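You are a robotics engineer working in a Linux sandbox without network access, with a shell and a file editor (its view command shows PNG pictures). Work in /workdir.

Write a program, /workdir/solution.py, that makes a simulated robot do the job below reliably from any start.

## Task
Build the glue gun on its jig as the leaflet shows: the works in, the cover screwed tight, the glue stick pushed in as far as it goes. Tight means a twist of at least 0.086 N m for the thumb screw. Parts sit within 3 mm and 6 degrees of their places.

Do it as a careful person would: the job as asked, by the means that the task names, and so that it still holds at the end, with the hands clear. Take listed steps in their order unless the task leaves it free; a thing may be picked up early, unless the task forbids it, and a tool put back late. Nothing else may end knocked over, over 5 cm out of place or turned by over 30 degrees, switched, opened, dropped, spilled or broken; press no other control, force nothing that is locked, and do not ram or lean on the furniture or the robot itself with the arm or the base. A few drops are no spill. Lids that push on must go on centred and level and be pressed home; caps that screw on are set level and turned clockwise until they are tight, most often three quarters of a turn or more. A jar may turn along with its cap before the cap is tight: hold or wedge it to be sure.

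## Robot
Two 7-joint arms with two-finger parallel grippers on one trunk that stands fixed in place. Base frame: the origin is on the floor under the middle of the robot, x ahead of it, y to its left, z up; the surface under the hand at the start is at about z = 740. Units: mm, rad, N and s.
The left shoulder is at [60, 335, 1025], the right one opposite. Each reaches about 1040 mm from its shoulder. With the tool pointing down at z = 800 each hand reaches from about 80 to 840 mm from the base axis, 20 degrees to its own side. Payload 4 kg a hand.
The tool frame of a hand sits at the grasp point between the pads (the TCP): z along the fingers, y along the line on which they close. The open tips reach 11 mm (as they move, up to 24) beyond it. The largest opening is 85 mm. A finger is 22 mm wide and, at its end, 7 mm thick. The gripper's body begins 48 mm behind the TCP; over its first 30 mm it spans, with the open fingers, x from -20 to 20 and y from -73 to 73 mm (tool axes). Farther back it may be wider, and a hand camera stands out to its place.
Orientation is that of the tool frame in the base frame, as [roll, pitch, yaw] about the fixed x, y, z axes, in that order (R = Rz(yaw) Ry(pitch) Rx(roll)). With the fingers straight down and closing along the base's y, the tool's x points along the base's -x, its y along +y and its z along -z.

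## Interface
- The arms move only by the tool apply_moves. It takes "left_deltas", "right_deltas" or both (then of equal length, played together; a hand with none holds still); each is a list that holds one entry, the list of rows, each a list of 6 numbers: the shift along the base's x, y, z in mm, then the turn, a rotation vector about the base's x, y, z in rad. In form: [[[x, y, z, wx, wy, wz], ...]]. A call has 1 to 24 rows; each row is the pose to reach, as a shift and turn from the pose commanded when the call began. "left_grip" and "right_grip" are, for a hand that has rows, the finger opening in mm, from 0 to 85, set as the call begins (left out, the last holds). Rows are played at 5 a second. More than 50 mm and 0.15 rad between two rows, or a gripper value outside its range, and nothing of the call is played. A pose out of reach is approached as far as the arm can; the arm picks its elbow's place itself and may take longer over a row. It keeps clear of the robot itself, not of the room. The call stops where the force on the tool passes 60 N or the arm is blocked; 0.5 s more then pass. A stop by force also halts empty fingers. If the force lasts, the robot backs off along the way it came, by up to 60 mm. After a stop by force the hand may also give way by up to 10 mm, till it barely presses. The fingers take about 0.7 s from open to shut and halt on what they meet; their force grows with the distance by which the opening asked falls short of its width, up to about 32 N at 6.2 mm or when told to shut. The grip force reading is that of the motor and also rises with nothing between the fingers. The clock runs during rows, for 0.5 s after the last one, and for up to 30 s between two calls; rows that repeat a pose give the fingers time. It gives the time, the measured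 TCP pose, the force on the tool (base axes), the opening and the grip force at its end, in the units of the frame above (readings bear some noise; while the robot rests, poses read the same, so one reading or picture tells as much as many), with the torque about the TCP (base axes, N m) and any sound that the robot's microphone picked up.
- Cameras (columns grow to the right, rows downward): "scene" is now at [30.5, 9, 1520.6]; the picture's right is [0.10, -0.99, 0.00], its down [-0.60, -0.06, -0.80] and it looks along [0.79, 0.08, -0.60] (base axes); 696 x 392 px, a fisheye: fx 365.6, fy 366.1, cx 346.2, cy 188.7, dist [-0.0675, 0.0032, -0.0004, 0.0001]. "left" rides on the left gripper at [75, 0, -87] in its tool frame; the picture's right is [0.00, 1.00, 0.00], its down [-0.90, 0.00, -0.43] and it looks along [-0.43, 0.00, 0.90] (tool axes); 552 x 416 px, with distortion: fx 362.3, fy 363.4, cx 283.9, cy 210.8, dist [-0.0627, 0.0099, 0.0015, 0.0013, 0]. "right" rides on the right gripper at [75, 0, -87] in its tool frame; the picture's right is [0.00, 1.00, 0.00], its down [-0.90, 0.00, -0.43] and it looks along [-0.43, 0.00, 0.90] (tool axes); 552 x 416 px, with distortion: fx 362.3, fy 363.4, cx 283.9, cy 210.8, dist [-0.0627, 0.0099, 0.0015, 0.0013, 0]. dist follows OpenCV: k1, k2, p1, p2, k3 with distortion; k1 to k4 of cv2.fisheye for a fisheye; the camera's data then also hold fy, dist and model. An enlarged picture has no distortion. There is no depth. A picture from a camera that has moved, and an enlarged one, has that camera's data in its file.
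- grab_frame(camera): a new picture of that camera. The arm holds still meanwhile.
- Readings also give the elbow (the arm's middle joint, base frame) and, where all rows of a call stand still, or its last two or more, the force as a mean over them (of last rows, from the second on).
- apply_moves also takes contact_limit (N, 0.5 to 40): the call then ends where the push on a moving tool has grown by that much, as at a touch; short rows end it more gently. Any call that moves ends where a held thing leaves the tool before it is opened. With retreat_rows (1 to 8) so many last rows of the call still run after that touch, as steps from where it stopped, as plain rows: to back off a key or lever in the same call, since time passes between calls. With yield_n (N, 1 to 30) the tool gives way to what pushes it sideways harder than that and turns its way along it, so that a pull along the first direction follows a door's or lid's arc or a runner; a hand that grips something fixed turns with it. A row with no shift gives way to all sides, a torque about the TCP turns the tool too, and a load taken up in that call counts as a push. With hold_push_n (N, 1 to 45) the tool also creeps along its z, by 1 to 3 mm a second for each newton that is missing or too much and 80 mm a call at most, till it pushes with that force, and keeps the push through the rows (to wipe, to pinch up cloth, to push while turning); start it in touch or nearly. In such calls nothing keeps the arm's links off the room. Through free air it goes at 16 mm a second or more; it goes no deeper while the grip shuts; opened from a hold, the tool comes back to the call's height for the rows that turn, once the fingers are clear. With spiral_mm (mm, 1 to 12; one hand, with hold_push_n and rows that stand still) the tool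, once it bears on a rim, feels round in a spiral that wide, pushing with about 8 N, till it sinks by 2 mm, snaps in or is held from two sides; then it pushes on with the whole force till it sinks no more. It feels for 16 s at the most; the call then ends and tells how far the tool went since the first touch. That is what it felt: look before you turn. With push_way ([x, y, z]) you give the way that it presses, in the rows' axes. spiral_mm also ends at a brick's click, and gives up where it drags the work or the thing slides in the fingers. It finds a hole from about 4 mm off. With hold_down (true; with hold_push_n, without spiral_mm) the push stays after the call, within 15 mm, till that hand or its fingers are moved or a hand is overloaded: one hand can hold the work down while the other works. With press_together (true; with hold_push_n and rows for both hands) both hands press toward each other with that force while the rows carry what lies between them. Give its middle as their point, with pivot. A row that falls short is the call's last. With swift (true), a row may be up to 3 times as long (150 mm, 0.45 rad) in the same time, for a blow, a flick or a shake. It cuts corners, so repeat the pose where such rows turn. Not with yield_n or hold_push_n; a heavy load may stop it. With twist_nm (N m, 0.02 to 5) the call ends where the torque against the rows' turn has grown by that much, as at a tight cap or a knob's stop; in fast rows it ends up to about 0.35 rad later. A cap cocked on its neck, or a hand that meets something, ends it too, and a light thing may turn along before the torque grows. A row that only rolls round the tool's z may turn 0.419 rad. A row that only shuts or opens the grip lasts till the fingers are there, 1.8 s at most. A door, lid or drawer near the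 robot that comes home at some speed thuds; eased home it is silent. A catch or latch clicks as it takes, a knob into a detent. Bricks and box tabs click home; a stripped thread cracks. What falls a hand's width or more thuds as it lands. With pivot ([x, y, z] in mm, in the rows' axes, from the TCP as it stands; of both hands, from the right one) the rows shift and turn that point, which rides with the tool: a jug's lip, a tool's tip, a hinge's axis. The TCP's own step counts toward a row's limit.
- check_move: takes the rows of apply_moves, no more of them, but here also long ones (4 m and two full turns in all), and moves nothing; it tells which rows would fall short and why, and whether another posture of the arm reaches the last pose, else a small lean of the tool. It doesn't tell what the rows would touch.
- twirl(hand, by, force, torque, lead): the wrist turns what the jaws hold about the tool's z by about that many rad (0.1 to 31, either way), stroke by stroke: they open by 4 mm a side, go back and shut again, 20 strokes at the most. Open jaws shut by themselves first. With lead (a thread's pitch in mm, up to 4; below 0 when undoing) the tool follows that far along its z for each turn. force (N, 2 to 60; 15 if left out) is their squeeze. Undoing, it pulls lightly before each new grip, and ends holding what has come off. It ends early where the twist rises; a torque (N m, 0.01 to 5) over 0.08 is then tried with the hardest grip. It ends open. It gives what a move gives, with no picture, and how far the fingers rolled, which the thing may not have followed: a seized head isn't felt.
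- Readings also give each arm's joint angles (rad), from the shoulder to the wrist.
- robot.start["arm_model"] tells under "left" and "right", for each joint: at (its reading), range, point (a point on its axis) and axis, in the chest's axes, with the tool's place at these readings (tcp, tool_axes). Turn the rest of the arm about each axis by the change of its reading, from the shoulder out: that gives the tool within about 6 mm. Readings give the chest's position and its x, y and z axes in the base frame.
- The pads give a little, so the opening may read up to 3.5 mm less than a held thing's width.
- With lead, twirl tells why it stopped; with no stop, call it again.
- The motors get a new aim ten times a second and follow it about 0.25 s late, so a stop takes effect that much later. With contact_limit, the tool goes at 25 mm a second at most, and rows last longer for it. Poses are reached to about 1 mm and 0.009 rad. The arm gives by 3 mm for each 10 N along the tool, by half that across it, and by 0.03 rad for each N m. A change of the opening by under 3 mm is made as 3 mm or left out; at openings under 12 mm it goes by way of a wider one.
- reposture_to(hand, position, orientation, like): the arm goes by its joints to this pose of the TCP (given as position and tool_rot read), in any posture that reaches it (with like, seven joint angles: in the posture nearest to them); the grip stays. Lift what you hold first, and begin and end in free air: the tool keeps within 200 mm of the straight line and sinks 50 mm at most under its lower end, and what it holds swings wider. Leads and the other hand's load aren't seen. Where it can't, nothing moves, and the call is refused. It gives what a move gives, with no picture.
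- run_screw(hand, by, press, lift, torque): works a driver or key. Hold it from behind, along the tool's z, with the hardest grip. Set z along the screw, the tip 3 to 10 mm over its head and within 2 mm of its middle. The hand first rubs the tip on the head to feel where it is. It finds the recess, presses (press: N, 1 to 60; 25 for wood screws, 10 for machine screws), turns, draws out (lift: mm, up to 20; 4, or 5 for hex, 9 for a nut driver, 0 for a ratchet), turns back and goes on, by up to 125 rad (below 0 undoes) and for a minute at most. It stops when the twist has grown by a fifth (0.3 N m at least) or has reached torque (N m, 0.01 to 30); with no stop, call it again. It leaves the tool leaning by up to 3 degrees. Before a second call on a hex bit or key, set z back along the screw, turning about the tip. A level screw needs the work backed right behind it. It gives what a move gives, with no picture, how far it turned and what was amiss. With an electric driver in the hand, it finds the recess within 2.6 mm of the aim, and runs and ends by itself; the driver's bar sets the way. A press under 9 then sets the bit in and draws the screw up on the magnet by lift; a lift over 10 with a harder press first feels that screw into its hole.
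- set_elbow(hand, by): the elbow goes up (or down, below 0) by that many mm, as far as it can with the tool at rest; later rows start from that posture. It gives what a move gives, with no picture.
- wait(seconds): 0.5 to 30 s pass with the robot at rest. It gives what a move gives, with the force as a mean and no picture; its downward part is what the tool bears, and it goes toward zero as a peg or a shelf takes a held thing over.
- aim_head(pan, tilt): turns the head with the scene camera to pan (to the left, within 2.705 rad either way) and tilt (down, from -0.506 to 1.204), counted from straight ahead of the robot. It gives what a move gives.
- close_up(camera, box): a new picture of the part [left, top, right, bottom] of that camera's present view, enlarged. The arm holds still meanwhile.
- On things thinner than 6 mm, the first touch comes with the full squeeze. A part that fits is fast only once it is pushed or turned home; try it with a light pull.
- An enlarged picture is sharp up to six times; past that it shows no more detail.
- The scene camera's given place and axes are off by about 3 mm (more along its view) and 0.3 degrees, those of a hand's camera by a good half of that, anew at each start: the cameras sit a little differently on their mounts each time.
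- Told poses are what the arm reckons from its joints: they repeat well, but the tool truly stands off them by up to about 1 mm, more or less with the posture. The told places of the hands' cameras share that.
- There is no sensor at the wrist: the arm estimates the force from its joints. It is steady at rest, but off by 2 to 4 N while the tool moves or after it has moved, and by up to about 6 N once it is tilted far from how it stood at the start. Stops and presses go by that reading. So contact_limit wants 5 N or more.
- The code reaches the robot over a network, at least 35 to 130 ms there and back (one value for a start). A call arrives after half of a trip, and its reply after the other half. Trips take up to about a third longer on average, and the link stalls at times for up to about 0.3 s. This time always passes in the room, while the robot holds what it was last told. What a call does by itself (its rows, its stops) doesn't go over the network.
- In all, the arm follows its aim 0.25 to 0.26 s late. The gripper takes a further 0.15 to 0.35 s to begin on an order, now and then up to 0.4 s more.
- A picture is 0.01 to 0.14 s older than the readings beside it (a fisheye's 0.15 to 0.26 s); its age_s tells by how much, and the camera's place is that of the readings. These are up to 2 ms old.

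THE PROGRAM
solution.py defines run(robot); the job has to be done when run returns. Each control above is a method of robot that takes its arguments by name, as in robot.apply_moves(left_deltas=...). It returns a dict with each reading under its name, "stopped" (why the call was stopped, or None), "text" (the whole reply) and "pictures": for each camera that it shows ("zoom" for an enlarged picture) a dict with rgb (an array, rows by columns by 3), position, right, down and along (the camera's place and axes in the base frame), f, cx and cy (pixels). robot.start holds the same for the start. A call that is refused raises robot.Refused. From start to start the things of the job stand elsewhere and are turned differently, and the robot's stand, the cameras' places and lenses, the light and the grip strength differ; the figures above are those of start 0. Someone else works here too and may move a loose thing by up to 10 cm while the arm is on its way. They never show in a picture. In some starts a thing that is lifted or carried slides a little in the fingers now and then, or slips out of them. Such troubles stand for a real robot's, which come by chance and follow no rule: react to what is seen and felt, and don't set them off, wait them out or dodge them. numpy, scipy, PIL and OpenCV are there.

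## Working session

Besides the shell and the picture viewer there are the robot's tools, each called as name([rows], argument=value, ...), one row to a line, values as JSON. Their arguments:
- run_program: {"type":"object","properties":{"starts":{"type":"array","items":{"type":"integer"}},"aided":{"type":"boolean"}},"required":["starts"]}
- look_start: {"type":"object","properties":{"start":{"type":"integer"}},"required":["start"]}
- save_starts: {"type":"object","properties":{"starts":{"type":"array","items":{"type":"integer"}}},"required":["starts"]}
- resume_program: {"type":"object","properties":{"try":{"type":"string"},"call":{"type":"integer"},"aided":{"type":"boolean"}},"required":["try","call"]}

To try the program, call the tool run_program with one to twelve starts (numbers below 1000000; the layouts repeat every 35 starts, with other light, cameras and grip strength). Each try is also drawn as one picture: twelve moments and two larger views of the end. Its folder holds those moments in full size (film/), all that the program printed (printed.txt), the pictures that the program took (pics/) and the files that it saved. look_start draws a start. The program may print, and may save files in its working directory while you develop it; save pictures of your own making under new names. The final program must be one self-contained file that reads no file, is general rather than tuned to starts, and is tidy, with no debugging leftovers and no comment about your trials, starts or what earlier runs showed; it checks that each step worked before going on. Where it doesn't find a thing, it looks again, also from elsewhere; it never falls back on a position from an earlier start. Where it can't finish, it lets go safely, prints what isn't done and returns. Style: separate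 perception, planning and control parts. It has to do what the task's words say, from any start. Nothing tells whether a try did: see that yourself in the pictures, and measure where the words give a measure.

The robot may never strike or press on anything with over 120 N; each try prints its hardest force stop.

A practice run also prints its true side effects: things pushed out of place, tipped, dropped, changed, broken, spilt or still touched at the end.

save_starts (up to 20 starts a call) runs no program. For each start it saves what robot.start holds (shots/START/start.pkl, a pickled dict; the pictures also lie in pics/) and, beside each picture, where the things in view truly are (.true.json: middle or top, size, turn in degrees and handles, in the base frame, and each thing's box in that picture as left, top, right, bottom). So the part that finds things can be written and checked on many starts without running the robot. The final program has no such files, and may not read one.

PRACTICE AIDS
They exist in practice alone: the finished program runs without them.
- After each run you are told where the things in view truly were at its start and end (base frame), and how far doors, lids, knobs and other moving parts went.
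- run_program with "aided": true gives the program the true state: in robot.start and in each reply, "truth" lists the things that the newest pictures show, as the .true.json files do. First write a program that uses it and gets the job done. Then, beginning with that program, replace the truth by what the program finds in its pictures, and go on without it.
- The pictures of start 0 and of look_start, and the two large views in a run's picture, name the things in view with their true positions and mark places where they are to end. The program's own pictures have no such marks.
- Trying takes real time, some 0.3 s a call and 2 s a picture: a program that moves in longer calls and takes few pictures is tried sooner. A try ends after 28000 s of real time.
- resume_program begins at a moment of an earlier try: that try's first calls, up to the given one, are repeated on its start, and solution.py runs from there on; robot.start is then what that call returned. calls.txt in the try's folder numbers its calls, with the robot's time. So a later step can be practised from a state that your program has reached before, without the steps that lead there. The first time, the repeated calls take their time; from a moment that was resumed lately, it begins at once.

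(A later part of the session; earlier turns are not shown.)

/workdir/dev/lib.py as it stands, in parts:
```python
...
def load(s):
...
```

```bash
cd /workdir && cat src/50_planning.py
```

```text
# ======================================================================================
# Planning: postures, clearances, grasps, transfers and routes
# ======================================================================================

DOWN = np.diag([-1.0, 1.0, -1.0])
CAMERA = np.array([75.0, 0.0, -87.0])
SIGNS = {"left": 1, "right": -1}
SHOULDER = np.array([60.0, 330.0, 1025.0])
UPPER_ARM, FOREARM, WRIST, LONGEST = 420.8, 314.4, 309.5, 722.0
CRUISE, ELBOW_ROOM, CROSSING = 812.0, 700.0, 310.0


def hand_pose(position, heading, lean=(0.0, 0.0)):
    """The fingers point down, turned by heading (degrees) and then leant by a rotation vector."""
    return pose(rot((*lean, 0)) @ rot(Z * np.radians(heading)) @ DOWN, position)


def attitude(T):
    """The heading and the lean of a hand pose."""
    lean = rot_vector(tipped(-Z, T[:3, 2])[:3, :3])
    level = rot(-lean) @ T[:3, :3] @ DOWN
    return np.degrees(np.arctan2(level[1, 0], level[0, 0])), lean[:2]


def arm_line(side, poses):
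    """The vectors from the shoulder to the wrist."""
    return poses[..., :3, 3] - WRIST * poses[..., :3, 2] - SHOULDER * (1, SIGNS[side], 1)


def elbow_circle(line):
    """The middle and the radius of the circle on which the elbow may lie, from the shoulder."""
    stretch = np.linalg.norm(line, axis=-1, keepdims=True)
    along = (UPPER_ARM ** 2 - FOREARM ** 2 + stretch ** 2) / (2 * stretch)
    return along * unit(line), np.sqrt(np.maximum(UPPER_ARM ** 2 - along ** 2, 1))


def posture(side, poses):
    """The arm's stretch and the wrist's roll, bend and twist (degrees) at hand poses."""
    line = arm_line(side, poses)
    ahead, (middle, radius) = unit(line), elbow_circle(line)
    up = unit(Z - ahead * ahead[..., 2:])
    swivel = np.radians(25)
    aside = np.cos(swivel) * up + np.sin(swivel) * SIGNS[side] * np.cross(up, ahead)
    forearm = unit(line - middle - radius * aside)
    x, y, z = np.einsum("...ij,...i->j...", poses[..., :3, :3], forearm)
    hinges = unit(np.cross(aside, ahead)) * unit(np.cross(forearm, poses[..., :3, 2]))
    angles = np.arctan2(y, x), np.arccos(z.clip(-1, 1)), np.arccos(hinges.sum(-1).clip(-1, 1))
    return np.linalg.norm(line, axis=-1), *np.degrees(angles)


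def sprawl(side, poses):
    """How far to its own side of the robot's middle the elbow or the wrist may get."""
    line = arm_line(side, poses) * (1, SIGNS[side], 1)
    middle, radius = elbow_circle(line)
    elbow = middle[..., 1] + radius[..., 0] * np.sqrt(1 - unit(line)[..., 1] ** 2)
    return SHOULDER[1] + np.maximum(elbow, line[..., 1])


def skin(boxes, spacing, length):
    """Points on the front of boxes and on the foremost length of their sides."""
    points = []
    for xs, ys, zs in boxes:
        zs = max(zs[0], zs[1] - length), zs[1]
        ticks = [np.linspace(a, b, int(np.ceil((b - a) / spacing)) + 1) for a, b in (xs, ys, zs)]
        x, y, z = np.meshgrid(*ticks)
        outer = np.isin(x, xs) | (z == zs[1]) | (np.isin(y, ys) & (z == zs[0]))
        points.append(np.c_[x[outer], y[outer], z[outer]])
    return np.vstack(points)


@lru_cache(maxsize=None)
def hand_skin(width, opening):
    """Points on the finger tips, and on the rest of the hand."""
    boxes = finger_boxes(width, opening)
    return (np.vstack([skin(boxes[:2], 2.8, 14), skin(boxes[2:6], 4.0, 8)]),
            np.vstack([skin(boxes[6:], 14, 14), skin(BODY_BOXES[:3], 24, 48),
                       skin(BODY_BOXES[3:], 55, 110)]))


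class Ground:
    """What the arms must keep clear of: the things on the table, and the room beside it."""

    def __init__(self, world, *left_out):
        leaflet, self.middle = world["leaflet"].pose, world.middle
        self.sheet = None if leaflet is None else leaflet @ turn(Y, LEAFLET_LEAN) @ shift(-4)
        self.reliefs = [Relief(world.bodies(*left_out), margin) for margin in (0.3, 1.5, 4.0, 8.0)]

    def strain(self, side, poses):
        """What it costs the arm to hold the hand poses: infinite beyond its range."""
        stretch, roll, bend, twist = posture(side, poses)
        aside = sprawl(side, poses) - SIGNS[side] * self.middle[1]
        over, cost = SIGNS[side] * (self.middle[1] - poses[..., 1, 3]), 0.0
        for value, easy, limit in ((stretch, 690, LONGEST), (-stretch, -380, -280),
                                   (abs(roll), 135, 163), (bend, 95, 108), (-bend, -40, -25),
                                   (twist, 85, 115), (aside, ELBOW_ROOM - 40, ELBOW_ROOM),
                                   (over, CROSSING - 70, CROSSING)):
            share = np.maximum(value - easy, 0) / (limit - easy)
            cost = cost + np.where(share > 1, np.inf, 3 * share ** 2)
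        return cost

    def leeway(self, points, half_width=np.inf):
        """How far the last axis of points stays in front of the leaflet, or beside its edge."""
        if self.sheet is None:
            return np.full(points.shape[:-2], np.inf)
        ahead, aside = np.moveaxis((self.sheet[:3, 3] - points) @ self.sheet[:3, :2], -1, 0)
        return np.maximum(ahead, abs(aside) - half_width).min(-1)

    def headroom(self, points):
        """How far the last axis of points stays above the height for travel."""
        return (points[..., 2] - np.maximum(CRUISE, self.reliefs[-1].under(points) + 8)).min(-1)

    def cramp(self, poses, width, opening):
        """What it costs that the hand comes near things: infinite where it would touch them."""
        cost = np.zeros(len(poses))
        for outline, prices in zip(hand_skin(width, opening),
                                   ((np.inf, 5.0, 0.8, 0.2), (np.inf, np.inf, 6.0, 2.0))):
            for first in range(0, len(poses), 1000):
                points = apply_all(poses[first:first + 1000], outline)
                cells, part = Relief.cells(points), cost[first:first + 1000]
                for relief, price in zip(self.reliefs, prices):
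                    part[(points[..., 2] < relief.heights.take(cells)).any(1)] += price
                leeway = self.leeway(points, 216)
                part += np.where(leeway < 6, np.inf, np.interp(leeway, (6, 22), (4, 0)))
        return cost


def backed(poses, distance):
    """Hand poses drawn back as steeply as can be without moving across the pads."""
    pads = poses[..., :3, 1]
    result = poses.copy()
    result[..., :3, 3] += distance * unit(Z - pads * pads[..., 2:])
    return result


Grasps = namedtuple("Grasps", "poses widths costs")


@lru_cache(maxsize=None)
def grasps_of(kind):
    """The hand poses, in a part's frame, that hold it; those on a small patch cost more."""
    poses, widths, costs = [], [], []
    bites, asides = (3, 4.5, 6, 8, 11, 14), (0, 3.5, -3.5, 7, -7, 10, -10)
    ticks = np.array(list(itertools.product(np.linspace(-1, 1, 13), [0], np.linspace(-1, 1, 13))))
    for grip, angle in itertools.product(kind.grips, range(0, 360, 5)):
        frame = grip.frame @ turn(Y, angle)
        patch = apply(turn(Y, -angle), ticks * (grip.patch[0], 0, grip.patch[1]))
        body = apply(inverse(frame), kind.shape.points)
        wide = body[abs(body[:, 1]) > grip.width / 2 + 0.5]
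        for bite, aside in itertools.product(bites, asides):
            tip = patch[:, 2].min() + bite
            held = patch[(patch[:, 2] <= tip) & (abs(patch[:, 0] - aside) <= 11)]
            if len(held) < 12 or tip - held[:, 2].min() < 2.5 or tip - body[:, 2].min() > 55:
                continue
            if ((wide[:, 2] < tip + 0.8) & (abs(wide[:, 0] - aside) < 11.8)).any():
                continue
            spread = np.linalg.norm(held.std(0))
            inset = min(tip - held[:, 2].mean(), 11 - abs(held[:, 0].mean() - aside))
            cost = (grip.spread / spread) ** 2 + (grip.inset / inset) ** 2 + abs(aside) / 14
            for flip in (0, 180):
                poses.append(frame @ shift(aside, 0, tip - tip_depth(grip.width)) @ turn(Z, flip))
                widths.append(grip.width)
                costs.append(cost)
    poses = np.array(poses)
    fingerprint = (kind.symmetries[:, None] @ poses * np.log(np.arange(2, 18)).reshape(4, 4))
    distinct = np.unique(fingerprint.sum((2, 3)).min(0).round(5), return_index=True)[1]
    return Grasps(poses[distinct], np.array(widths)[distinct], np.array(costs)[distinct])


def opening_for(width, tight):
    """How wide the fingers open around a part."""
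    return max(width + (3.5 if tight else 7), 12.5)


def aversion(poses, failures):
    """What it costs that hand poses are like ones that have failed."""
    like = np.c_[np.full((4, 3), 0.3), [25] * 4]
    return sum(12 * (abs(poses - failed) < like).all((-2, -1)) for failed in failures)


def holding_costs(kind, stations, ground, tight, shunned):
    """The cost, by arm, symmetry and grasp, of holding a part at all of the stations."""
    grasps = grasps_of(kind)
    total = np.zeros((len(SIGNS), len(kind.symmetries), len(grasps.poses)), np.float32)
    for T in stations:
        poses = (T @ kind.symmetries)[:, None] @ grasps.poses
        tilt = np.degrees(np.arccos(np.clip(-poses[..., 2, 2], -1, 1)))
        slant = np.degrees(np.arcsin(np.clip(abs(poses[..., 2, 1]), 0, 1)))
        total += np.where((tilt < 57) & (slant < 46),
                          (tilt / (22 if tight else 40)) ** 2 + (slant / 18) ** 2, np.inf)
        for side, costs in zip(SIGNS, total):
            left = np.isfinite(costs)
            costs[left] += ground.strain(side, shift(z=20) @ poses[left])
            costs += aversion(poses, shunned[side])
        for width in np.unique(grasps.widths):
            left = np.isfinite(total).any(0) & (grasps.widths == width)
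            opening = opening_for(width, tight)
            total[:, left] += ground.cramp(poses[left], width, opening)
            left &= np.isfinite(total).any(0) & (slant > 8)
            total[:, left] += ground.cramp(backed(poses[left], 8), width, opening) / 2
    return total


# A place: poses that a held part must reach, the thing they are tied to, the arms that may serve,
# and the poses into which the part tips once it is let go, if it does.
Place = namedtuple("Place", "poses anchor sides settled", defaults=[None, tuple(SIGNS), ()])
# The part lies at start; the hand holds it by grasp (in its frame) and takes it to end.
Transfer = namedtuple("Transfer", "side width opening grasp start end anchor final cost")


def plan_transfer(kind, T, goal, stages, ground, busy_side, shunned, tight=False):
    """The first move on the best way to a goal, which may lead over stages for a new grip."""
    grasps, detour = grasps_of(kind), 9.0
    take = holding_costs(kind, [T], ground, tight, shunned)
    first = take.min(1) + grasps.costs + np.array([[1.0 * (side != busy_side)] for side in SIGNS])
    places, tables, onward = [goal], [holding_costs(kind, goal.poses, ground, True, shunned)], [0.0]
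    tables[0][[side not in goal.sides for side in SIGNS]] = np.inf
    if (first + tables[0].min(1)).min() > 1.6 * detour:
        places += stages
        tables += [holding_costs(kind, stage.poses, ground, False, shunned) for stage in stages]
        held = np.array([table.min(1) for table in tables])
        again = [holding_costs(kind, place.settled, ground, False, shunned).min(1)
                 if place.settled else row for place, row in zip(places, held)]
        steps = np.array([(held + grasps.costs + row).min((1, 2)) for row in again]) + detour
        onward = np.r_[0, np.full(len(stages), np.inf)]
        for _ in range(4):
            onward = np.minimum(onward, (steps + onward).min(1))
    totals = np.array([first + table.min(1) + rest for table, rest in zip(tables, onward)])
    if not np.isfinite(totals.min()):
        if tight:
            return None
        return plan_transfer(kind, T, goal, stages, ground, busy_side, shunned, True)
    end, arm, g = np.unravel_index(totals.argmin(), totals.shape)
    width = grasps.widths[g]
    return Transfer(list(SIGNS)[arm], width, opening_for(width, tight), grasps.poses[g],
                    T @ kind.symmetries[take[arm, :, g].argmin()],
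                    places[end].poses[0] @ kind.symmetries[tables[end][arm, :, g].argmin()],
                    places[end].anchor, end == 0, totals.min())


def plan_scoop(part, ground, busy_side, shunned):
    """A rough grip across a part that no proper one reaches, wherever the fingers fit beside it."""
    points = apply(part.pose, part.shape.points)
    middle, best = apply(part.pose, part.shape.solids[0].centre), None
    for heading, tilt in itertools.product(range(0, 360, 10), (0, 15, -15, 30, -30)):
        T = hand_pose(middle, heading) @ turn(Y, tilt)
        x, y, _ = apply(inverse(T), points).T
        y = y[abs(x) < 19]
        width = 2 * np.ceil(np.ptp(y) / 2)
        if width < 75:
            poses = np.array([T @ shift(aside, (y.min() + y.max()) / 2, bite - tip_depth(width))
                              for aside in (0, 3.5, -3.5, 7, -7) for bite in (6, 4, 2)])
            costs = ground.cramp(poses, width, width + 4) + np.tile([0, 1, 3], 5)
            costs += np.repeat([0, 1, 1, 3, 3], 3) + (tilt / 20) ** 2 + width / 10
            for side in SIGNS:
                cost = (costs + ground.strain(side, shift(z=20) @ poses) + (side != busy_side)
                        + aversion(poses, shunned[side]))
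                if cost.min() < (best.cost if best else np.inf):
                    grasp = inverse(part.pose) @ poses[cost.argmin()]
                    best = Transfer(side, width, width + 4, grasp, part.pose, None, None, False,
                                    cost.min())
    return best


def free_spot(world, part):
    """A bare spot of the table that both hands reach, well away from its edge."""
    spots = np.array(list(itertools.product((370, 410, 450), range(-200, 201, 50), [TABLE])))
    taken = np.vstack([apply(T, shape.points) for shape, T in world.bodies(part)])
    room = np.linalg.norm(spots[:, None, :2] - taken[:, :2], axis=2).min(1)
    drawback = abs(spots - (450, 0, 0)) @ (0.3, 0.1, 0)
    return spots[np.argmax(np.minimum(room, 60 + part.shape.reach) - drawback)]


def plan_rest(world, part, side, in_hand, width):
    """The pose in which a held part can be set down on a free spot without turning it over."""
    ground, spot, yaws = Ground(world, part), free_spot(world, part), np.arange(-180, 180, 15)
    centred = moved(part.pose, -part.centre)
    poses = np.array([part.kind.resting(shift(*spot) @ turn(Z, yaw) @ centred, TABLE)
                      for yaw in yaws])
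    hands = shift(z=15) @ poses @ inverse(in_hand)
    cost = np.minimum(ground.cramp(hands, width, width + 15), 30) + ground.strain(side, hands)
    return poses[np.argmin(cost + abs(yaws) / 90)]


def stages_for(world, part):
    """Places at which a part can be set down and gripped anew."""
    kind, spot, yaws, poses = part.kind, free_spot(world, part), range(0, 360, 45), []

    def on_spot(rest, yaw):
        return kind.resting(shift(*spot) @ turn(Z, yaw) @ rest @ shift(*-kind.shape.centre), TABLE)

    for T in itertools.starmap(on_spot, itertools.product(kind.rests, yaws)):
        if kind.shape.base(T) < TABLE + 3 and all(gap(kind.nearest(T, P), P)[1] > 5 for P in poses):
            poses.append(T)
    stages = [Place([T]) for T in poses]
    stages += [Place([T], settled=[kind.resting(flattened(kind, T), TABLE)])
               for T in itertools.starmap(on_spot, itertools.product(kind.topples, yaws))]
    if kind.name == "screw":
        board = world["right board"]
        holes = [board.pose @ shift(x, y, RACK_TOP + HEAD / 2 + LET_GO) for x, y in RACK_HOLES]
        stages += [Place([T], board) for T in holes if not world.near(T[:3, 3], 12, board, part)]
    return stages


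def plan_press(point, ground, sides, shunned_way=0 * Z):
    """The arm and the hand pose with which the shut finger tips reach a point from above.

    The first of the sides is preferred, and so is a hand that keeps out of the shunned way.
    """
    pads, poses, options = pad_shape(0).corners, [], []
    for heading, tilt in itertools.product(range(0, 360, 10), (0, 12, -12, 24, -24)):
        T = hand_pose((0, 0, 0), heading) @ turn(Y, tilt)
        tips = apply(T, pads)
        poses.append(moved(T, point - tips[tips[:, 2] < tips[:, 2].min() + 0.01].mean(0)))
    poses = np.array(poses)
    intrusion = ((apply_all(poses, hand_skin(0, 0)[1]) - point) @ shunned_way).max(1)
    for rank, side in enumerate(sides):
        cost = ground.strain(side, poses) + ground.cramp(moved(poses, 3.5 * Z), 0, 0)
        cost += 40 * (1 + poses[:, 2, 2]) + intrusion / 8
        options.append((cost.min() + 2 * rank, side, poses[cost.argmin()]))
    return min(options, key=lambda option: option[0])[1:]


class Search:
    """Where an opening may lie, as odds over level offsets; each miss rules some of them out.

    A picture tells least along its line of sight, so the search reaches farthest that way.
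    """

    def __init__(self, sight, entry):
        self.spots, aims = (np.array(list(itertools.product(ticks, ticks, [0])))
                            for ticks in (np.arange(-5, 5.1, 0.25), np.arange(-4, 4.1)))
        self.aims, self.entry, along = list(aims), entry, unit(sight * (1, 1, 0))
        self.odds = (1 + (self.spots @ along / 2.4) ** 2
                     + (self.spots @ np.cross(Z, along) / 1.6) ** 2) ** -3

    def around(self, offset, radius, blur=0.15):
        return expit((radius - np.linalg.norm(self.spots - offset, axis=1)) / blur)

    def next_aim(self):
        chances = [self.odds @ self.around(aim, self.entry.play) for aim in self.aims]
        return self.aims.pop(np.argmax(chances))

    def missed(self, offset, caught):
        close = self.around(offset, self.entry.catch, 0.3)
        self.odds *= 1.05 - self.around(offset, self.entry.play)
        self.odds *= 0.08 + close if caught else 1.25 - close


# The hand turns a screw about its upright axis through sweep degrees, beginning at the pose first.
Strokes = namedtuple("Strokes", "side first sweep tilt")


def plan_strokes(point, ground, busy_side):
    """The best way to turn the head of the screw that sits in the cover at a point."""
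    pads, step, best, most = pad_shape(16).corners, 5, None, 0.0
    for side, tilt in itertools.product(SIGNS, (0, 10, -10, 19, -19, 28, -28, 36, -36)):
        T = hand_pose((0, 0, 0), 0) @ turn(Y, tilt)
        T = moved(T, -apply(T, (-4 * np.sign(tilt), 0, tip_depth(16) - 5)))
        T = moved(T, Z * (2 - apply(T, pads)[:, 2].min()))
        poses = np.array([shift(*point) @ turn(Z, -angle) @ T for angle in range(0, 360, step)])
        free = ground.cramp(poses, 16, 25) < 12
        cost = np.tile(np.where(free, ground.strain(side, poses), np.inf), 2)
        for count in range(7, 36):
            worst = sliding_window_view(cost, count).max(1)
            sweep = step * (count - 1)
            merit = (sweep / (sweep + 90) * (1 if tilt else 1.5)
                     / (1 + worst.min() / 8 + abs(tilt) / 100 + 0.1 * (side != busy_side)))
            if merit > most:
                best, most = Strokes(side, poses[worst.argmin() % len(poses)], sweep, tilt), merit
    return best


def plan_view(side, start, point, distance, eyes, ground, axis=0 * Z):
    """A hand pose near start that shows the point from another side than the earlier eyes do.

    For a long, thin thing only the sides around its axis count.
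    """
    outward = np.cross(unit(arm_line(side, hand_pose(point, 0)) * (1, 1, 0)), Z)[:2]
    poses = []
    for heading, lean, angle in itertools.product(range(0, 360, 15), np.radians([-15, 0, 15, 30]),
                                                  np.radians([18, 28, 38])):
        T = hand_pose((0, 0, 0), heading, lean * outward)
        sight = CAMERA + distance * np.array([-np.sin(angle), 0, np.cos(angle)])
        poses.append(moved(T, point - apply(T, sight)))
    poses = np.array(poses)
    rays = unit(poses[:, :3, :3] @ CAMERA + poses[:, :3, 3] - point)
    points = apply_all(poses, np.vstack(hand_skin(85, 85)))
    cost = ground.strain(side, poses) + ((np.degrees(np.arccos(rays[:, 2])) - 30) / 12) ** 2
    cost += abs(posture(side, poses)[1] - posture(side, start)[1]) / 90 + 8 * (1 + poses[:, 2, 2])
    sideways = np.eye(3) - np.outer(axis, axis)
    for eye in eyes:
        cosine = (unit(rays @ sideways) @ unit(sideways @ (eye - point))).clip(-1, 1)
        cost += (np.maximum(42 - np.degrees(np.arccos(cosine)), 0) / 10) ** 2
    cost[(ground.headroom(points) < -6) | (ground.leeway(points) < 20)] = np.inf
    return poses[cost.argmin()], cost.min()


def line(start, goal, step):
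    """Evenly spaced poses on the straight way to the goal."""
    way = difference(goal, start)
    count = int(np.ceil(max(np.linalg.norm(way[:3]) / step, np.linalg.norm(way[3:]) / 0.135, 0.1)))
    return [nudged(start, way * (i + 1) / count) for i in range(count)]


def swing(side, roll, start, goal):
    """Poses from start to goal, turning whichever way keeps the wrist's roll in its range."""
    ends = [np.r_[T[:3, 3], np.hstack(attitude(T))] for T in (start, goal)]
    options = []
    for extra in (0, 360, -360):
        change = ends[1] - ends[0]
        change[3] = wrapped(change[3]) + extra
        angle = abs(np.radians(change[3])) + np.linalg.norm(change[4:])
        count = int(np.ceil(max(np.linalg.norm(change[:3]) / 42, angle / 0.13, 0.1)))
        states = ends[0] + change * np.linspace(0, 1, count + 1)[:, None]
        poses = np.array([hand_pose(s[:3], s[3], s[4:]) for s in states])
        rolls = np.unwrap(np.r_[roll, posture(side, poses)[1]], period=360)
        options.append((max(abs(rolls[-1]), 180) + 0.1 * abs(change[3]), poses))
    return min(options, key=lambda option: option[0])[1]


def plan_route(side, roll, start, goal, outline, ground):
    """Poses that lead up, across and down; outline has points of the hand and of its load."""
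    def cleared(T):
        T = moved(T, Z * max(0, -ground.headroom(apply(T, outline))))
        T = moved(T, -X * max(0, 15 - ground.leeway(apply(T, outline))))
        reach = arm_line(side, T)
        return moved(T, -unit(reach * (1, 1, 0)) * max(0, np.linalg.norm(reach) - LONGEST))

    corners = [start, *map(cleared, swing(side, roll, cleared(start), cleared(goal))), goal]
    return [T for A, B in zip(corners, corners[1:]) if max(gap(A, B)) > 1e-3
            for T in line(A, B, 48)] + [goal]
```

```bash
cd /workdir && cat > dev/pics.py <<'E'
import sys,glob,cv2,numpy as np
d='/workdir/runs/'+sys.argv[1]+'/pics/'; cols=int(sys.argv[2]); tiles=[]
for n in sys.argv[3:]:
    im=cv2.imread(glob.glob(d+'%03d_*.png'%int(n))[0]); w=1560//cols
    t=cv2.resize(im,(w,int(w*.755)),interpolation=cv2.INTER_AREA); cv2.putText(t,n,(5,20),0,.7,(0,0,255),2); tiles.append(t)
while len(tiles)%cols: tiles.append(tiles[0]*0)
cv2.imwrite('/workdir/tmp/a.png',np.vstack([np.hstack(tiles[i:i+cols]) for i in range(0,len(tiles),cols)]))
E
python dev/pics.py 060_start25 4 370 372 375 382 392 394 399 407 409 443 446 449 && ls runs/060_start25/pics | grep png | sort -n | tail -8
```

```text
1099_zoom.png
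1101_zoom.png
1104_zoom.png
1109_zoom.png
1111_zoom.png
1113_zoom.png
1118_zoom.png
1120_zoom.png
```

View /workdir/tmp/a.png

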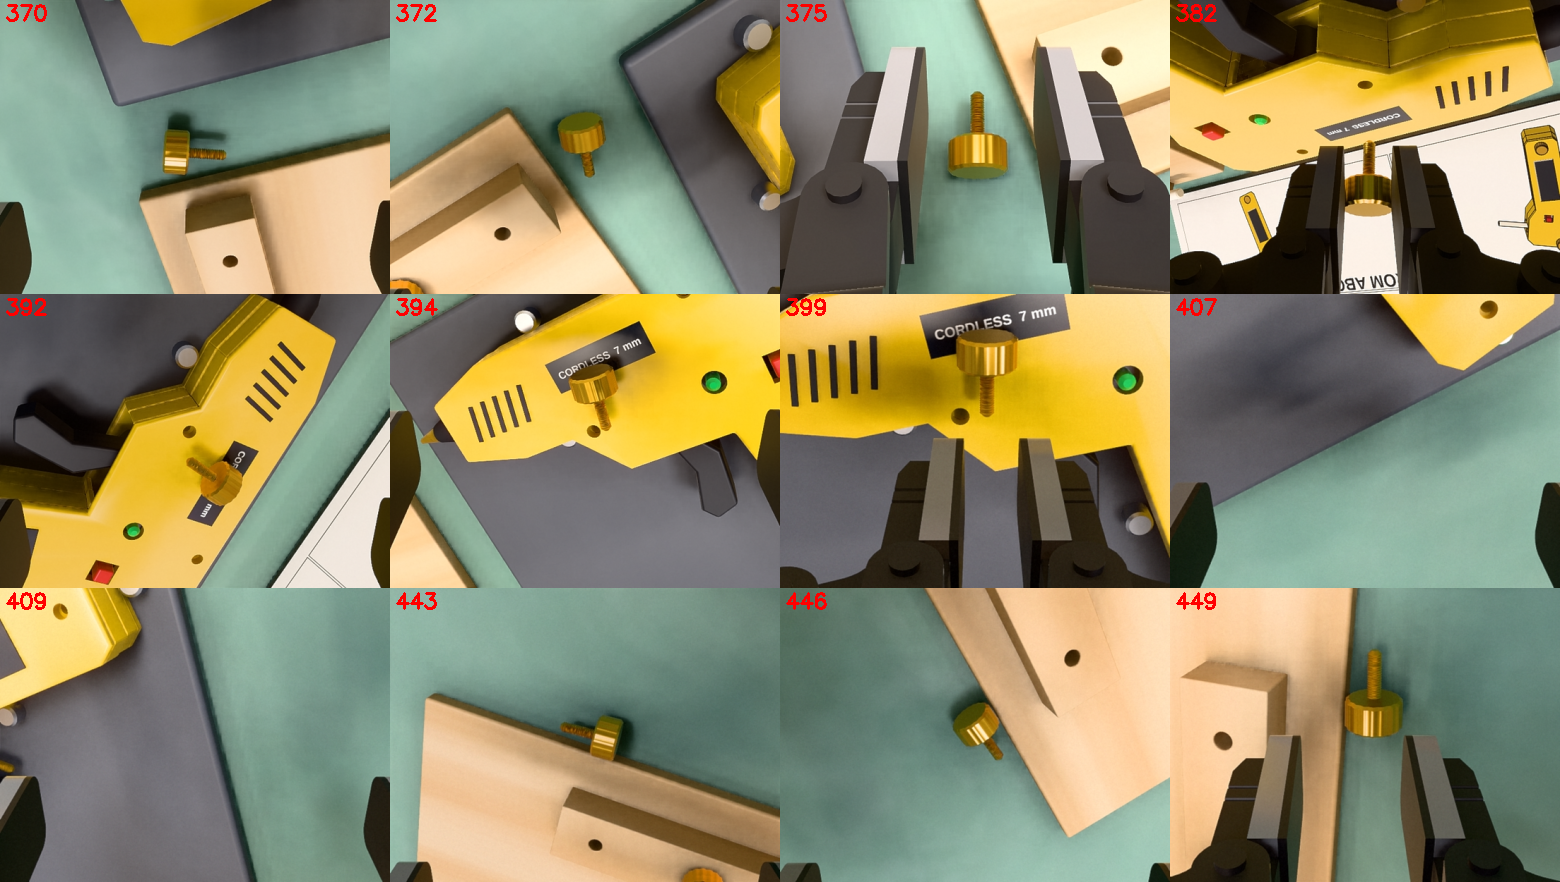

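```bash
cd /workdir && python - <<'E'
import json,glob,numpy as np,cv2
P=np.array([666,5,760.])
out=[]
for f in sorted(glob.glob('runs/060_start25/pics/*.json'),key=lambda f:int(f.split('/')[-1].split('_')[0])):
    n=int(f.split('/')[-1].split('_')[0])
    if n<405: continue
    c=json.load(open(f)); d=P-c['position']; z=d@c['along']; u=c['f']*(d@c['right'])/z+c['cx']; v=c['f']*(d@c['down'])/z+c['cy']
    h,w=cv2.imread(f[:-5]+'.png').shape[:2]
    if 20<u<w-20 and 20<v<h-20: out.append((n,int(z),int(u),int(v),round(c['f']/z,1)))
print(out)
E
cat src/40_survey.py
```

```text
[(411, 983, 346, 335, np.float64(0.4)), (418, 983, 334, 654, np.float64(1.1)), (419, 983, 328, 657, np.float64(1.1)), (422, 983, 76, 288, np.float64(2.1)), (423, 983, 404, 285, np.float64(2.1)), (436, 983, 74, 602, np.float64(2.3)), (437, 983, 405, 602, np.float64(2.4)), (472, 199, 113, 92, np.float64(3.1)), (500, 223, 187, 360, np.float64(3.0)), (502, 210, 452, 291, np.float64(3.2)), (504, 196, 265, 394, np.float64(3.7)), (596, 177, 267, 377, np.float64(3.6)), (601, 176, 269, 375, np.float64(3.6)), (604, 215, 296, 361, np.float64(3.1)), (606, 190, 519, 217, np.float64(3.5)), (617, 211, 381, 394, np.float64(3.0)), (627, 205, 32, 363, np.float64(3.3)), (756, 200, 29, 374, np.float64(3.4)), (760, 983, 346, 335, np.float64(0.4)), (767, 983, 334, 654, np.float64(1.1)), (768, 983, 336, 659, np.float64(1.1)), (771, 983, 76, 288, np.float64(2.1)), (772, 983, 404, 285, np.float64(2.1)), (785, 983, 74, 602, np.float64(2.3)), (786, 983, 405, 602, np.float64(2.4)), (804, 242, 284, 100, np.float64(1.6)), (806, 321, 216, 305, np.float64(1.2)), (810, 244, 526, 220, np.float64(1.6)), (812, 325, 459, 315, np.float64(1.2)), (814, 364, 498, 390, np.float64(1.1)), (823, 209, 325, 171, np.float64(3.2)), (825, 201, 287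, 117, np.float64(3.3)), (835, 983, 346, 335, np.float64(0.4)), (842, 983, 334, 654, np.float64(1.1)), (843, 983, 336, 659, np.float64(1.1)), (846, 983, 76, 288, np.float64(2.1)), (847, 983, 404, 285, np.float64(2.1)), (860, 983, 74, 602, np.float64(2.3)), (861, 983, 405, 602, np.float64(2.4)), (879, 242, 285, 99, np.float64(1.6)), (881, 321, 216, 306, np.float64(1.2)), (885, 243, 527, 219, np.float64(1.6)), (887, 325, 457, 316, np.float64(1.2)), (889, 364, 499, 389, np.float64(1.1)), (898, 205, 300, 154, np.float64(3.3)), (900, 204, 253, 148, np.float64(3.3)), (911, 257, 244, 178, np.float64(1.5)), (913, 263, 278, 290, np.float64(1.5)), (915, 983, 346, 335, np.float64(0.4)), (922, 983, 334, 654, np.float64(1.1)), (923, 983, 336, 659, np.float64(1.1)), (927, 983, 76, 288, np.float64(2.1)), (928, 983, 404, 285, np.float64(2.1)), (941, 983, 74, 602, np.float64(2.3)), (942, 983, 405, 602, np.float64(2.4)), (959, 242, 284, 100, np.float64(1.6)), (961, 320, 216, 306, np.float64(1.2)), (965, 244, 527, 219, np.float64(1.6)), (967, 325, 458, 315, np.float64(1.2)), (969, 364, 499, 389, np.float64(1.1)), (978, 208, 327, 170, np.float64(3.2)), (980, 201, 285, 114, np.float64(3.4)), (990, 983, 346, 335, np.float64(0.4)), (997, 983, 334, 654, np.float64(1.1)), (998, 983, 336, 659, np.float64(1.1)), (1001, 983, 76, 288, np.float64(2.1)), (1002, 983, 404, 285, np.float64(2.1)), (1016, 983, 74, 602, np.float64(2.3)), (1017, 983, 405, 602, np.float64(2.4)), (1034, 242, 284, 100, np.float64(1.6)), (1036, 321, 216, 305, np.float64(1.2)), (1040, 243, 528, 217, np.float64(1.6)), (1042, 325, 459, 315, np.float64(1.2)), (1044, 365, 498, 388, np.float64(1.1)), (1053, 206, 299, 154, np.float64(3.3)), (1055, 204, 252, 148, np.float64(3.3)), (1066, 258, 245, 180, np.float64(1.5)), (1068, 263, 278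, 288, np.float64(1.5)), (1070, 186, 263, 289, np.float64(3.6)), (1072, 180, 174, 223, np.float64(3.7)), (1075, 177, 185, 248, np.float64(3.2)), (1080, 170, 154, 160, np.float64(3.9)), (1082, 187, 286, 309, np.float64(3.6)), (1084, 163, 344, 141, np.float64(3.6)), (1089, 179, 382, 219, np.float64(3.8)), (1091, 186, 297, 290, np.float64(3.6)), (1094, 159, 346, 142, np.float64(3.6)), (1099, 184, 359, 247, np.float64(3.6)), (1101, 193, 242, 285, np.float64(3.5)), (1104, 170, 216, 212, np.float64(3.3)), (1109, 171, 208, 127, np.float64(3.9)), (1111, 169, 314, 112, np.float64(3.9)), (1113, 171, 337, 153, np.float64(3.5)), (1118, 187, 336, 266, np.float64(3.5)), (1120, 191, 213, 276, np.float64(3.5))]


# ======================================================================================
# Perception: where the things are
# ======================================================================================


class Thing:
    """One of the things of the job, and the pose in which it was last seen."""

    def __init__(self, name, kind):
        self.name, self.kind, self.shape = name, kind, kind.shape
        self.pose, self.sure, self.placed = None, False, False
        self.guesses = []

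    @property
    def centre(self):
        return apply(self.pose, self.shape.centre)

    def overlaps(self, shape, T):
        """Whether a good part of the main body of the shape at T lies inside this thing."""
        body = shape.points[shape.owner[shape.edge] == 0]
        core = apply(inverse(self.pose) @ T, 0.6 * body[::3] + 0.4 * shape.solids[0].centre)
        return (np.min([s.distance(core) for s in self.shape.solids], axis=0) < 1).mean() > 0.25


class World:
    def __init__(self):
        self.things = {name: Thing(name, KINDS[name]) for name in KINDS if name != "screw"}
        self.screws = [Thing(f"screw {i + 1}", KINDS["screw"]) for i in range(len(BOSSES))]
        self.things.update({screw.name: screw for screw in self.screws})
        self.clutter = []

    def __getitem__(self, name):
        return self.things[name]

    @property
    def uppermost(self):
        """The half of the gun that can be seen from above."""
        return self["cover" if self["cover"].placed else "housing"]

    @property
    def middle(self):
        """The middle of the work place."""
        jig = self["jig"].pose
        return np.array([620, 0, JIG_TOP]) if jig is None else apply(jig, JIG_MIDDLE)

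    def in_reach(self, point):
        """Whether a hand can get to a point: on the table, and not at or behind the leaflet."""
        if self["leaflet"].pose is not None:
            behind, aside, _ = apply(inverse(self["leaflet"].pose), point)
            if behind > -9 and abs(aside) < 220:
                return False
        return 280 < point[0] < 900 and abs(point[1] - self.middle[1]) < 490

    def known(self, *left_out):
        return [t for t in self.things.values() if t.pose is not None and t not in left_out]

    def bodies(self, *left_out):
        return [(t.shape, t.pose) for t in self.known(*left_out)] + self.clutter

    def near(self, point, radius, *left_out):
        return [t for t in self.known(*left_out)
                if np.linalg.norm(apply(t.pose, t.shape.points) - point, axis=1).min() < radius]

    def taken(self, shape, T, *left_out):
        """Whether a small thing at T would lie inside another."""
        return any(t.overlaps(shape, T) for t in self.known(*left_out)
                   if t.name not in ("housing", "leaflet"))

    def threaded(self, T):
        """Whether the stick, lying at T, runs into the opening in the gun's rear."""
        x, y, z = apply(inverse(T) @ self["housing"].pose, (REAR_WALL, 0, BORE))
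        return np.hypot(y, z) < 5 and abs(x) < 100

    def move(self, thing, T):
        """Note a new pose of a thing; the housing and what is fitted to it move as one."""
        change = T @ np.linalg.inv(thing.pose)
        together = [t for t in self.known() if t.placed]
        for t in together if thing.placed else [thing]:
            t.pose = change @ t.pose
        if thing.placed and max(gap(self["jig"].pose, self["housing"].pose)) > 3:
            self["jig"].pose = self["housing"].pose

    def blockers(self, thing, point):
        """What may hide a thing that lies at the point; whatever it stands on is sunk a little."""
        return [(t.shape, moved(t.pose, -0.8 * Z * (t.name in FIXTURES)), 0.0)
                for t in self.near(point, thing.shape.reach + 25, thing)]


class Relief:
    """How high things reach above each spot of the table, with a margin around them."""

    CORNER, CELL, CELLS = np.array([200, -650]), 0.5, (1400, 2600)

    def __init__(self, bodies, margin):
        solids = [(apply(T, s.corners), s.radius + margin) for shape, T in bodies
                  if shape is not KINDS["leaflet"].shape for s in shape.solids]
        ring = circle((0, 0, 0), Z, 2, 12)[:, :2]
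        self.heights = np.full(self.CELLS[::-1], TABLE + margin, np.float32)
        for corners, radius in sorted(solids, key=lambda solid: solid[0][:, 2].max() + solid[1]):
            grown = (corners[:, None, :2] + ring * radius).reshape(-1, 2)
            hull = cv2.convexHull(np.round((grown - self.CORNER) / self.CELL).astype(np.int32))
            cv2.fillConvexPoly(self.heights, hull, corners[:, 2].max() + radius)

    @classmethod
    def cells(cls, points):
        x, y = (np.clip((points[..., i] - cls.CORNER[i]) / cls.CELL + 0.5, 0, cls.CELLS[i] - 1)
                .astype(np.int32) for i in (0, 1))
        return y * cls.CELLS[0] + x

    def under(self, points):
        return self.heights.take(self.cells(points))

    def settled(self, kind, T, eye):
        """The pose at which a thing that looks like T from the eye lies on something."""
        ray = apply(T, kind.shape.centre) - eye
        for floor in (COVER_TOP + JIG_TOP, *FLOORS):
            T = moved(T, ray * (floor - kind.shape.base(T)) / ray[2])
            borne = abs(self.under(apply(T, kind.shape.points)) - floor) < 2
            if borne.mean() > 2.5 / max(kind.shape.reach, 20):
                break
        return T


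def find_large(thing, floor, spots, span, rivals, world, wide, look):
    """Find a large thing within span of the spots but off its rivals, and measure it enlarged."""
    kind, best, results = thing.kind, [], []
    shunned = [t.centre for t in world.known() if t.name in rivals]
    found = [(score, T) for spot in spots
             for score, T in match(kind, [wide], spot, span, [floor], attitudes(kind, wide.cell))
             if all(np.linalg.norm(apply(T, kind.shape.centre) - point) > 90 for point in shunned)]
    for score, T in sorted(found, key=lambda item: -item[0]):
        if score > 0.6 * max(item[0] for item in found) and all(max(gap(T, P)) > 20 for P in best):
            best.append(T)
    for T in best[:3] + thing.guesses[:1]:
        centre = apply(T, kind.shape.centre)
        view, others = look(centre, 1.15 * kind.shape.reach), world.blockers(thing, centre)
        flat, ray = refine(kind, T, [view], 12, 3, 4, others), centre - view.eye
        share, length = evidence(kind.shape, flat, [view], others)
        results.append((length, moved(flat, ray * (floor - kind.shape.bottom(flat)) / ray[2])))
        if share < 0.45 and thing.name not in FIXTURES:
            T = match(kind, [Cues(view, centre, 2.5)], centre, 35, FLOORS[::2], leanings(T))[0][1]
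            T = fit(kind.shape, T, [view], (8, 8, 8, 0.1, 0.1, 0.1), (4, *FAR_REACHES))
            results.append((evidence(kind.shape, T, [view])[1], T))
    thing.guesses = [T for length, T in sorted(results, key=lambda item: -item[0]) if length > 0]
    thing.pose = next(iter(thing.guesses), None)


def find_fixtures(world, wide, look):
    """Find the housing on its jig, the cover, the boards and the leaflet."""
    cues = Cues(wide, wide.cast(wide.middle, TABLE), 4.0)

    def search(name, floor, rivals, spots=None, span=40):
        if world[name].pose is None:
            if spots is None:
                spots = [spot for _, spot in cues.spots(KINDS[name], floor) if world.in_reach(spot)]
            find_large(world[name], floor, spots, span, rivals, world, cues, look)

    search("housing", JIG_TOP, ["cover"])
    if world["jig"].pose is None:
        world["jig"].pose = world["housing"].pose
    everywhere = np.array(list(itertools.product((460, 700), range(-480, 481, 240), [BOARD_TOP])))
    search("cover", BOARD_TOP, ["housing"], everywhere, 124)
    search("right board", TABLE, ["jig", "left board"])
    search("left board", TABLE, ["jig", "right board"])
    search("leaflet", TABLE, [], [world.middle + (260, 0, 100)], 160)


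def find_clutter(world, wide):
    """Mounds that stand for the large things on the table that are no part of the job."""
    cell, mounds = 5.0, []
    points = grid(np.arange(330, 950, cell), np.arange(-700, 700, cell), TABLE)
    covered = colour_maps(wide.sample(wide.light, points))["table"] < 0.3
    known = [(t.shape, t.pose, 8.0) for t in world.known()]
    covered &= wide.sees(points.reshape(-1, 3), known).reshape(covered.shape)
    depth = cell * cv2.distanceTransform(covered.astype(np.uint8), cv2.DIST_L2, 5)
    for least, rim, height in ((35, 35, 50), (45, 20, 125)):
        count, labels = cv2.connectedComponents((depth > least).astype(np.uint8))
        for k in range(1, count):
            grown = np.vstack(points[labels == k][:, None] + circle(0 * Z, Z, 2 * rim, 8))[:, :2]
            mound = prism(grown[ConvexHull(grown).vertices], TABLE, TABLE + height, "table")
            mounds.append((Shape([mound], (), 1000), np.eye(4)))
    return mounds


def sightings(world, parts, views):
    """Scored poses of whatever looks like one of the parts, by its colours and then its edges."""
    bodies, found = world.bodies(*parts), []
    relief = Relief(bodies, 0.0)
    hiding = [(t.shape, t.pose, -1.0) for t in world.known(*parts)
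              if t.name in ("leaflet", "cover", "housing")]
    cues = [Cues(view, view.cast(view.size / 2, BOARD_TOP), 1.2, bodies) for view in views]
    for kind, count in Counter(part.kind for part in parts).items():
        likely = [(9.0, apply(world["right board"].pose, CRADLE))] * (kind.name == "stick")
        spots = [(response, spot, c) for c in cues
                 for response, spot in c.spots(kind, BOARD_TOP) + likely
                 if world.in_reach(spot) and relief.under(spot) < CRUISE - 25
                 and c.view.frames(spot) and c.view is min(views, key=lambda v: v.off_centre(spot))]
        for _, spot, c in sorted(spots, key=lambda item: -item[0])[:4 + 3 * count]:
            span = 8 + 0.5 * kind.shape.reach
            for _, T in match(kind, [c], spot, span, [BOARD_TOP], attitudes(kind, c.cell))[:2]:
                T = relief.settled(kind, T, c.view.eye)
                T = fit(kind.shape, T, [c.view], (2, 2, 0.01, 1e-4, 1e-4, 0.1), (2, 1.5, 1, 1))
                if world.in_reach(apply(T, kind.shape.centre)):
                    found.append((c.votes(kind.shape, T, hiding).item(), kind, T))
    return [item for item in found if item[0] > 0.5 * item[1].shape.reach]


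def find_parts(world, parts, batches):
    """Give each of the parts its likeliest poses in batches of views; no two share a place."""
    found = [item for views in batches for item in sightings(world, parts, views)]
    for part in parts:
        part.pose, part.sure, part.guesses = None, False, []
    for _, kind, T in sorted(found, key=lambda item: -item[0]):
        if not world.taken(kind.shape, T):
            wanted = [part for part in parts if part.kind is kind]
            for part in [part for part in wanted if part.pose is None][:1] or wanted:
                if all(gap(T, P)[0] > 12 for P in part.guesses):
                    part.guesses.append(T)
                    part.pose = part.guesses[0]
    find_parts.found = found  # DBG


def colour_share(shape, T, cues, others):
    """The share of a shape's outline that has its colour on the inside."""
    shares = []
    for c in cues:
        trace = Trace(c.view, shape, T, others)
        inside = np.round(c.place(trace.points - 1.5 * trace.side)).astype(int) + c.BORDER
        tints = np.array([c.layer(s.colour) for s in shape.solids])[trace.owner]
        shares.extend(c.maps[tints, inside[:, 1], inside[:, 0]][trace.outline])
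    return np.mean(shares) if shares else 0.0


def flattened(kind, T):
    """The pose near T in which a part could rest on a flat top."""
    ups = np.array([(T @ S)[:3, :3] @ rest[2, :3] for S in kind.symmetries for rest in kind.rests])
    centre = apply(T, kind.shape.centre)
    return shift(*centre) @ tipped(ups[ups[:, 2].argmax()], Z) @ shift(*-centre) @ T


def seatings(world, part):
    """The poses near a part's last one in which the gun holds it: on a pin, in a hole or a bore."""
    poses = []
    if part.name == "trigger":
        poses = [seat_of("trigger") @ turn(Z, angle) @ part.kind.rests[0]
                 for angle in range(-28, 29, 4)]
    elif part.name == "stick" and world["cover"].placed:
        poses = [stick_at(tip, droop) for tip in np.arange(STICK_HOME, REAR_WALL, 7)
                 for droop in ((0, 2.2, 4.4, 6.6) if tip > 30 else (0,))]
    elif part.kind.name == "screw" and world["cover"].placed:
        poses = [screw_at(boss, rise) for boss in BOSSES for rise in (0, 1.5, 3, THREAD, 7, 9.5)]
    poses = [world["housing"].pose @ T for T in poses]
    return [T for T in poses
            if np.linalg.norm(apply(T, part.shape.centre) - part.centre) < 12 + part.shape.reach]


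def measure_part(world, part, views):
    """The pose of a part that lies near its last one, however it is turned; None if it is gone.

    Of the poses that explain the pictures about equally well, a seated one, a flat one and the
    one in which the part was left are preferred; one that leans on nothing is unlikely.
    Glossy and colourless parts take on the colours around them, so less is asked of their own;
    only its colour tells the stick from the two edges of a plate.
    """
    kind, shape, spot, large = part.kind, part.shape, part.centre, part.shape.reach > 60
    around, others = world.near(spot, 70, part), world.blockers(part, spot)
    known = [(t.shape, t.pose) for t in around if t.placed or t.name in FIXTURES]
    span, bottom, results = 13 + shape.reach / 5, shape.bottom(part.pose), []
    relief = Relief([(t.shape, t.pose) for t in around], 1.5)
    cell = np.clip(shape.reach / 24, 0.8, 1.6)
    cues = [Cues(view, spot, cell, known) for view in views]

    def note(T, odds, seated=False):
        share, length = evidence(shape, T, views, others)
        distance, angle = gap(kind.nearest(T, part.pose), part.pose)
        expected = seated or part.sure and distance < 4 and angle < 25
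        if part.name in BORED and length > 0:
            odds *= bore_odds(shape, T, views, others)
        if part.name == "stick" and length > 0:
            odds *= colour_share(shape, T, cues, others)
        results.append(((length + 10) * odds * (1 + 0.2 * expected), share, expected, T))

    def ranked():
        return sorted(results, key=lambda result: -result[0])

    def consider(T, flat, reaches=FAR_REACHES if shape.reach > 25 else NEAR_REACHES):
        lean = 1e-3 if flat else 0.15
        T = fit(shape, T, views, (3, 3, 3, lean, lean, 0.15), reaches, others, 0.4)
        note(T, 1.12 if flat else 1.0 if np.ptp(relief.under(apply(T, shape.points))) > 2 else 0.8)

    for seat in seatings(world, part):
        T = fit(shape, seat, views, (max(0.2, shape.reach / 25 - 1), 0.2, 0.5, 0.004, 0.004, 0.04),
                FAR_REACHES if large else NEAR_REACHES, others, 0.4,
                world["housing"].pose[:3, :3])
        seated = part.name != "stick" or world.threaded(T)
        note(T, 1.25 if seated else 1.0, seated)
    shut_in, best = bool(results) and part.name in WORKS and world["cover"].placed, part.pose
    for leaning in (False, True):
        if shut_in:
            break
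        if leaning:
            cell *= 1.5
            cues = [Cues(view, spot, cell, known) for view in views]
        floors = np.arange(max(TABLE - 3, bottom - 0.8 * span), bottom + 0.8 * span, cell)
        turned = leanings(best) if leaning and large else attitudes(kind, cell, leaning)
        found = match(kind, cues, spot, span, floors, turned, () if leaning else others)
        for T in [T for _, T in found] + [part.pose if leaning else flattened(kind, part.pose)]:
            consider(T, not leaning)
        for T in ranked()[0][-1] @ CUBE_TURNS if part.name in BORED else ():
            consider(T, gap(flattened(kind, T), T)[1] < 2)
        for *_, T in ranked()[:2]:
            consider(T, False)
            consider(flattened(kind, results[-1][-1]), True, NEAR_REACHES[-3:])
        _, share, _, T = ranked()[0]
        if share > 0.6:
            break
        best = T if large else found[0][1]
        spot, span = apply(best, shape.centre), max(9, shape.reach / 4)
        bottom = shape.bottom(best) - 12 * large
    _, share, expected, T = ranked()[0]
    glossy = kind.name == "cover" or kind.name == "screw" and world.uppermost in around
    tinged = 0.15 * (shape.solids[0].colour in ("black", "grey") and share > 0.52)
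    colour = max(colour_share(shape, T, cues, others) + tinged, 0.38 * glossy) + 0.2 * expected
    part.quality = share, colour, leaning  # DBG
    taken = not large and not expected and world.taken(shape, T, part)
    there = share > 0.3 and colour > 0.25 and share + colour > 0.85
    return kind.rolled(T) if there and not taken else None


def lying_flat(world, part):
    """The part's pose set flat on the floor under it, if that is how it lies."""
    T = flattened(part.kind, part.pose)
    under = Relief(world.bodies(part), 0.0).under(apply(T, part.shape.points))
    drop = min([floor - part.shape.base(T) for floor in FLOORS if (abs(under - floor) < 1).any()],
               key=abs, default=np.inf)
    level = gap(T, part.pose)[1] < max(1.0, 40 / part.shape.reach)
    return moved(T, drop * Z) if level and abs(drop) < 2.6 else None


def remeasure_around(world, part, views):
    """Correct the poses of the loose things near a part from views of it."""
    for thing in world.near(part.centre, part.shape.reach + 30, part):
        if not thing.placed and thing.name not in ("jig", "housing", "leaflet"):
            shape, others = thing.shape, world.blockers(thing, part.centre)
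            T = fit(shape, thing.pose, views, (2, 2, 0.5, 0.002, 0.002, 2 / shape.reach),
                    FAR_REACHES, others, 0.4)
            share, length = evidence(shape, T, views, others)
            if share > 0.45 and length > max(15, evidence(shape, thing.pose, views, others)[1]):
                thing.pose = T


def measure_held(part, hand, view, doubt):
    """The pose of a part that the hand holds; it may have turned or slid between the pads."""
    shape, pads = part.shape, apply(hand, (0, 0, tip_depth(0) - 6))
    lever = max(shape.reach / 20, 1)

    def best(starts, spread):
        poses = [fit(shape, T, [view], spread, NEAR_REACHES, axes=hand[:3, :3]) for T in starts]
        return max([(*evidence(shape, T, [view]), T) for T in poses], key=lambda result: result[1])

    swivels = (0, 4, -4, 8, -8) if part.name == "trigger" else (0,)
    firm = best([part.pose @ turn(Z, angle) for angle in swivels],
                (0.8, 0.8, 0.4, 0.02 / lever, 0.03 / lever, 0.03))
    starts, poor = [firm[2]], firm[0] < (0.7 if doubt else 0.52)
    upright = unit(np.cross(hand[:3, 1], pads - view.eye))
    for distance, angle in itertools.product(range(-9, 10, 3), (-18, 0, 18)) if poor else ():
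        swung = turn_about(pads, hand[:3, 1], angle / lever) @ firm[2]
        starts.append(moved(swung, distance * upright))
    slid = best(starts, (3, 0.8, 3, 0.02 / lever, 0.15 / lever, 0.03))
    part.quality = firm[:2], slid[:2]  # DBG
    has_slid = slid[0] > max(0.45, firm[0] + 0.1) and slid[1] > 1.2 * firm[1] + 4
    return slid[2] if has_slid else firm[2]


def remeasure_anchor(world, anchor, point, views):
    """Correct the pose of a flat thing of known height from views of the place at a point.

    The views are then corrected in turn; returns by how much they were raised.
    """
    shape, height = anchor.shape, anchor.pose[2, 3]
    others = [(t.shape, t.pose, 0.5) for t in world.near(point, 110, anchor)
              if t.shape.bottom(t.pose) > shape.bottom(anchor.pose) + 1 and t.name != "leaflet"]

    def rated(T):
        return (*evidence(shape, T, views, others), T)

    def fitted(offset, reaches):
        return rated(fit(shape, moved(anchor.pose, offset), views, (1, 1, 1, 0.001, 0.001, 0.01),
                         reaches, others, 0.4 * (len(views) - 1)))

    def better(old, *new):
        return max([old] + [item for item in new if item[0] > old[0] + 0.03], key=lambda r: r[1])

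    best = fitted(0 * Z, NEAR_REACHES)
    if best[0] < 0.75:
        best = better(best, *(fitted(step, NEAR_REACHES[2:]) for step in circle(0 * Z, Z, 4, 6)))
    if best[0] < 0.55:
        best = better(best, rated(refine(anchor.kind, anchor.pose, views, 6, 1.5, 1, others)))
    if best[0] < 0.45 and len(views) > 1:
        far = rated(refine(anchor.kind, anchor.pose, views, 45, 9, 1, others))
        best = better(best, far) if far[0] > 0.5 and far[1] > 120 else best
    share, _, T = best
    anchor.quality = best[:2]  # DBG
    if share < 0.3:
        return 0.0
    world.move(anchor, level_at(T, height))
    for view in views:
        seen = fit(shape, T, [view], (0.4, 0.4, 0.2, 1e-4, 1e-4, 0.002), (0.6, 0.4, 0.3), others)
        view.pose = anchor.pose @ inverse(seen) @ view.pose
    return height - T[2, 3]


def knurl_phase(view, top):
    """How the 18 lobes of a screw's head stand, as a complex number; top is its upper middle."""
    angle = np.linspace(0, 2 * np.pi, 360, endpoint=False)
    ring = np.c_[np.cos(angle), np.sin(angle), 0 * angle]
    points = np.array([top + radius * ring - depth * Z
                       for radius, depth in ((7.2, 0), (7.6, 0.4), (7.9, 1), (7.9, 3), (7.9, 5))])
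    tone = np.log(view.sample(view.light, points) + 0.01)
    tone -= gaussian_filter1d(tone, 12, axis=1, mode="wrap")
    return np.einsum("rac,a->rc", tone, np.exp(18j * angle)).ravel() / len(angle)


def alike(first, second):
    """1 if the lobes stand the same in two pictures, -1 if they have turned by half a lobe."""
    return np.vdot(first, second).real / (np.linalg.norm(first) * np.linalg.norm(second) + 1e-12)
```

```bash
cd /workdir && python dev/pics.py 060_start25 3 823 825 898 900 1070 1118
```

```text
(no output)
```

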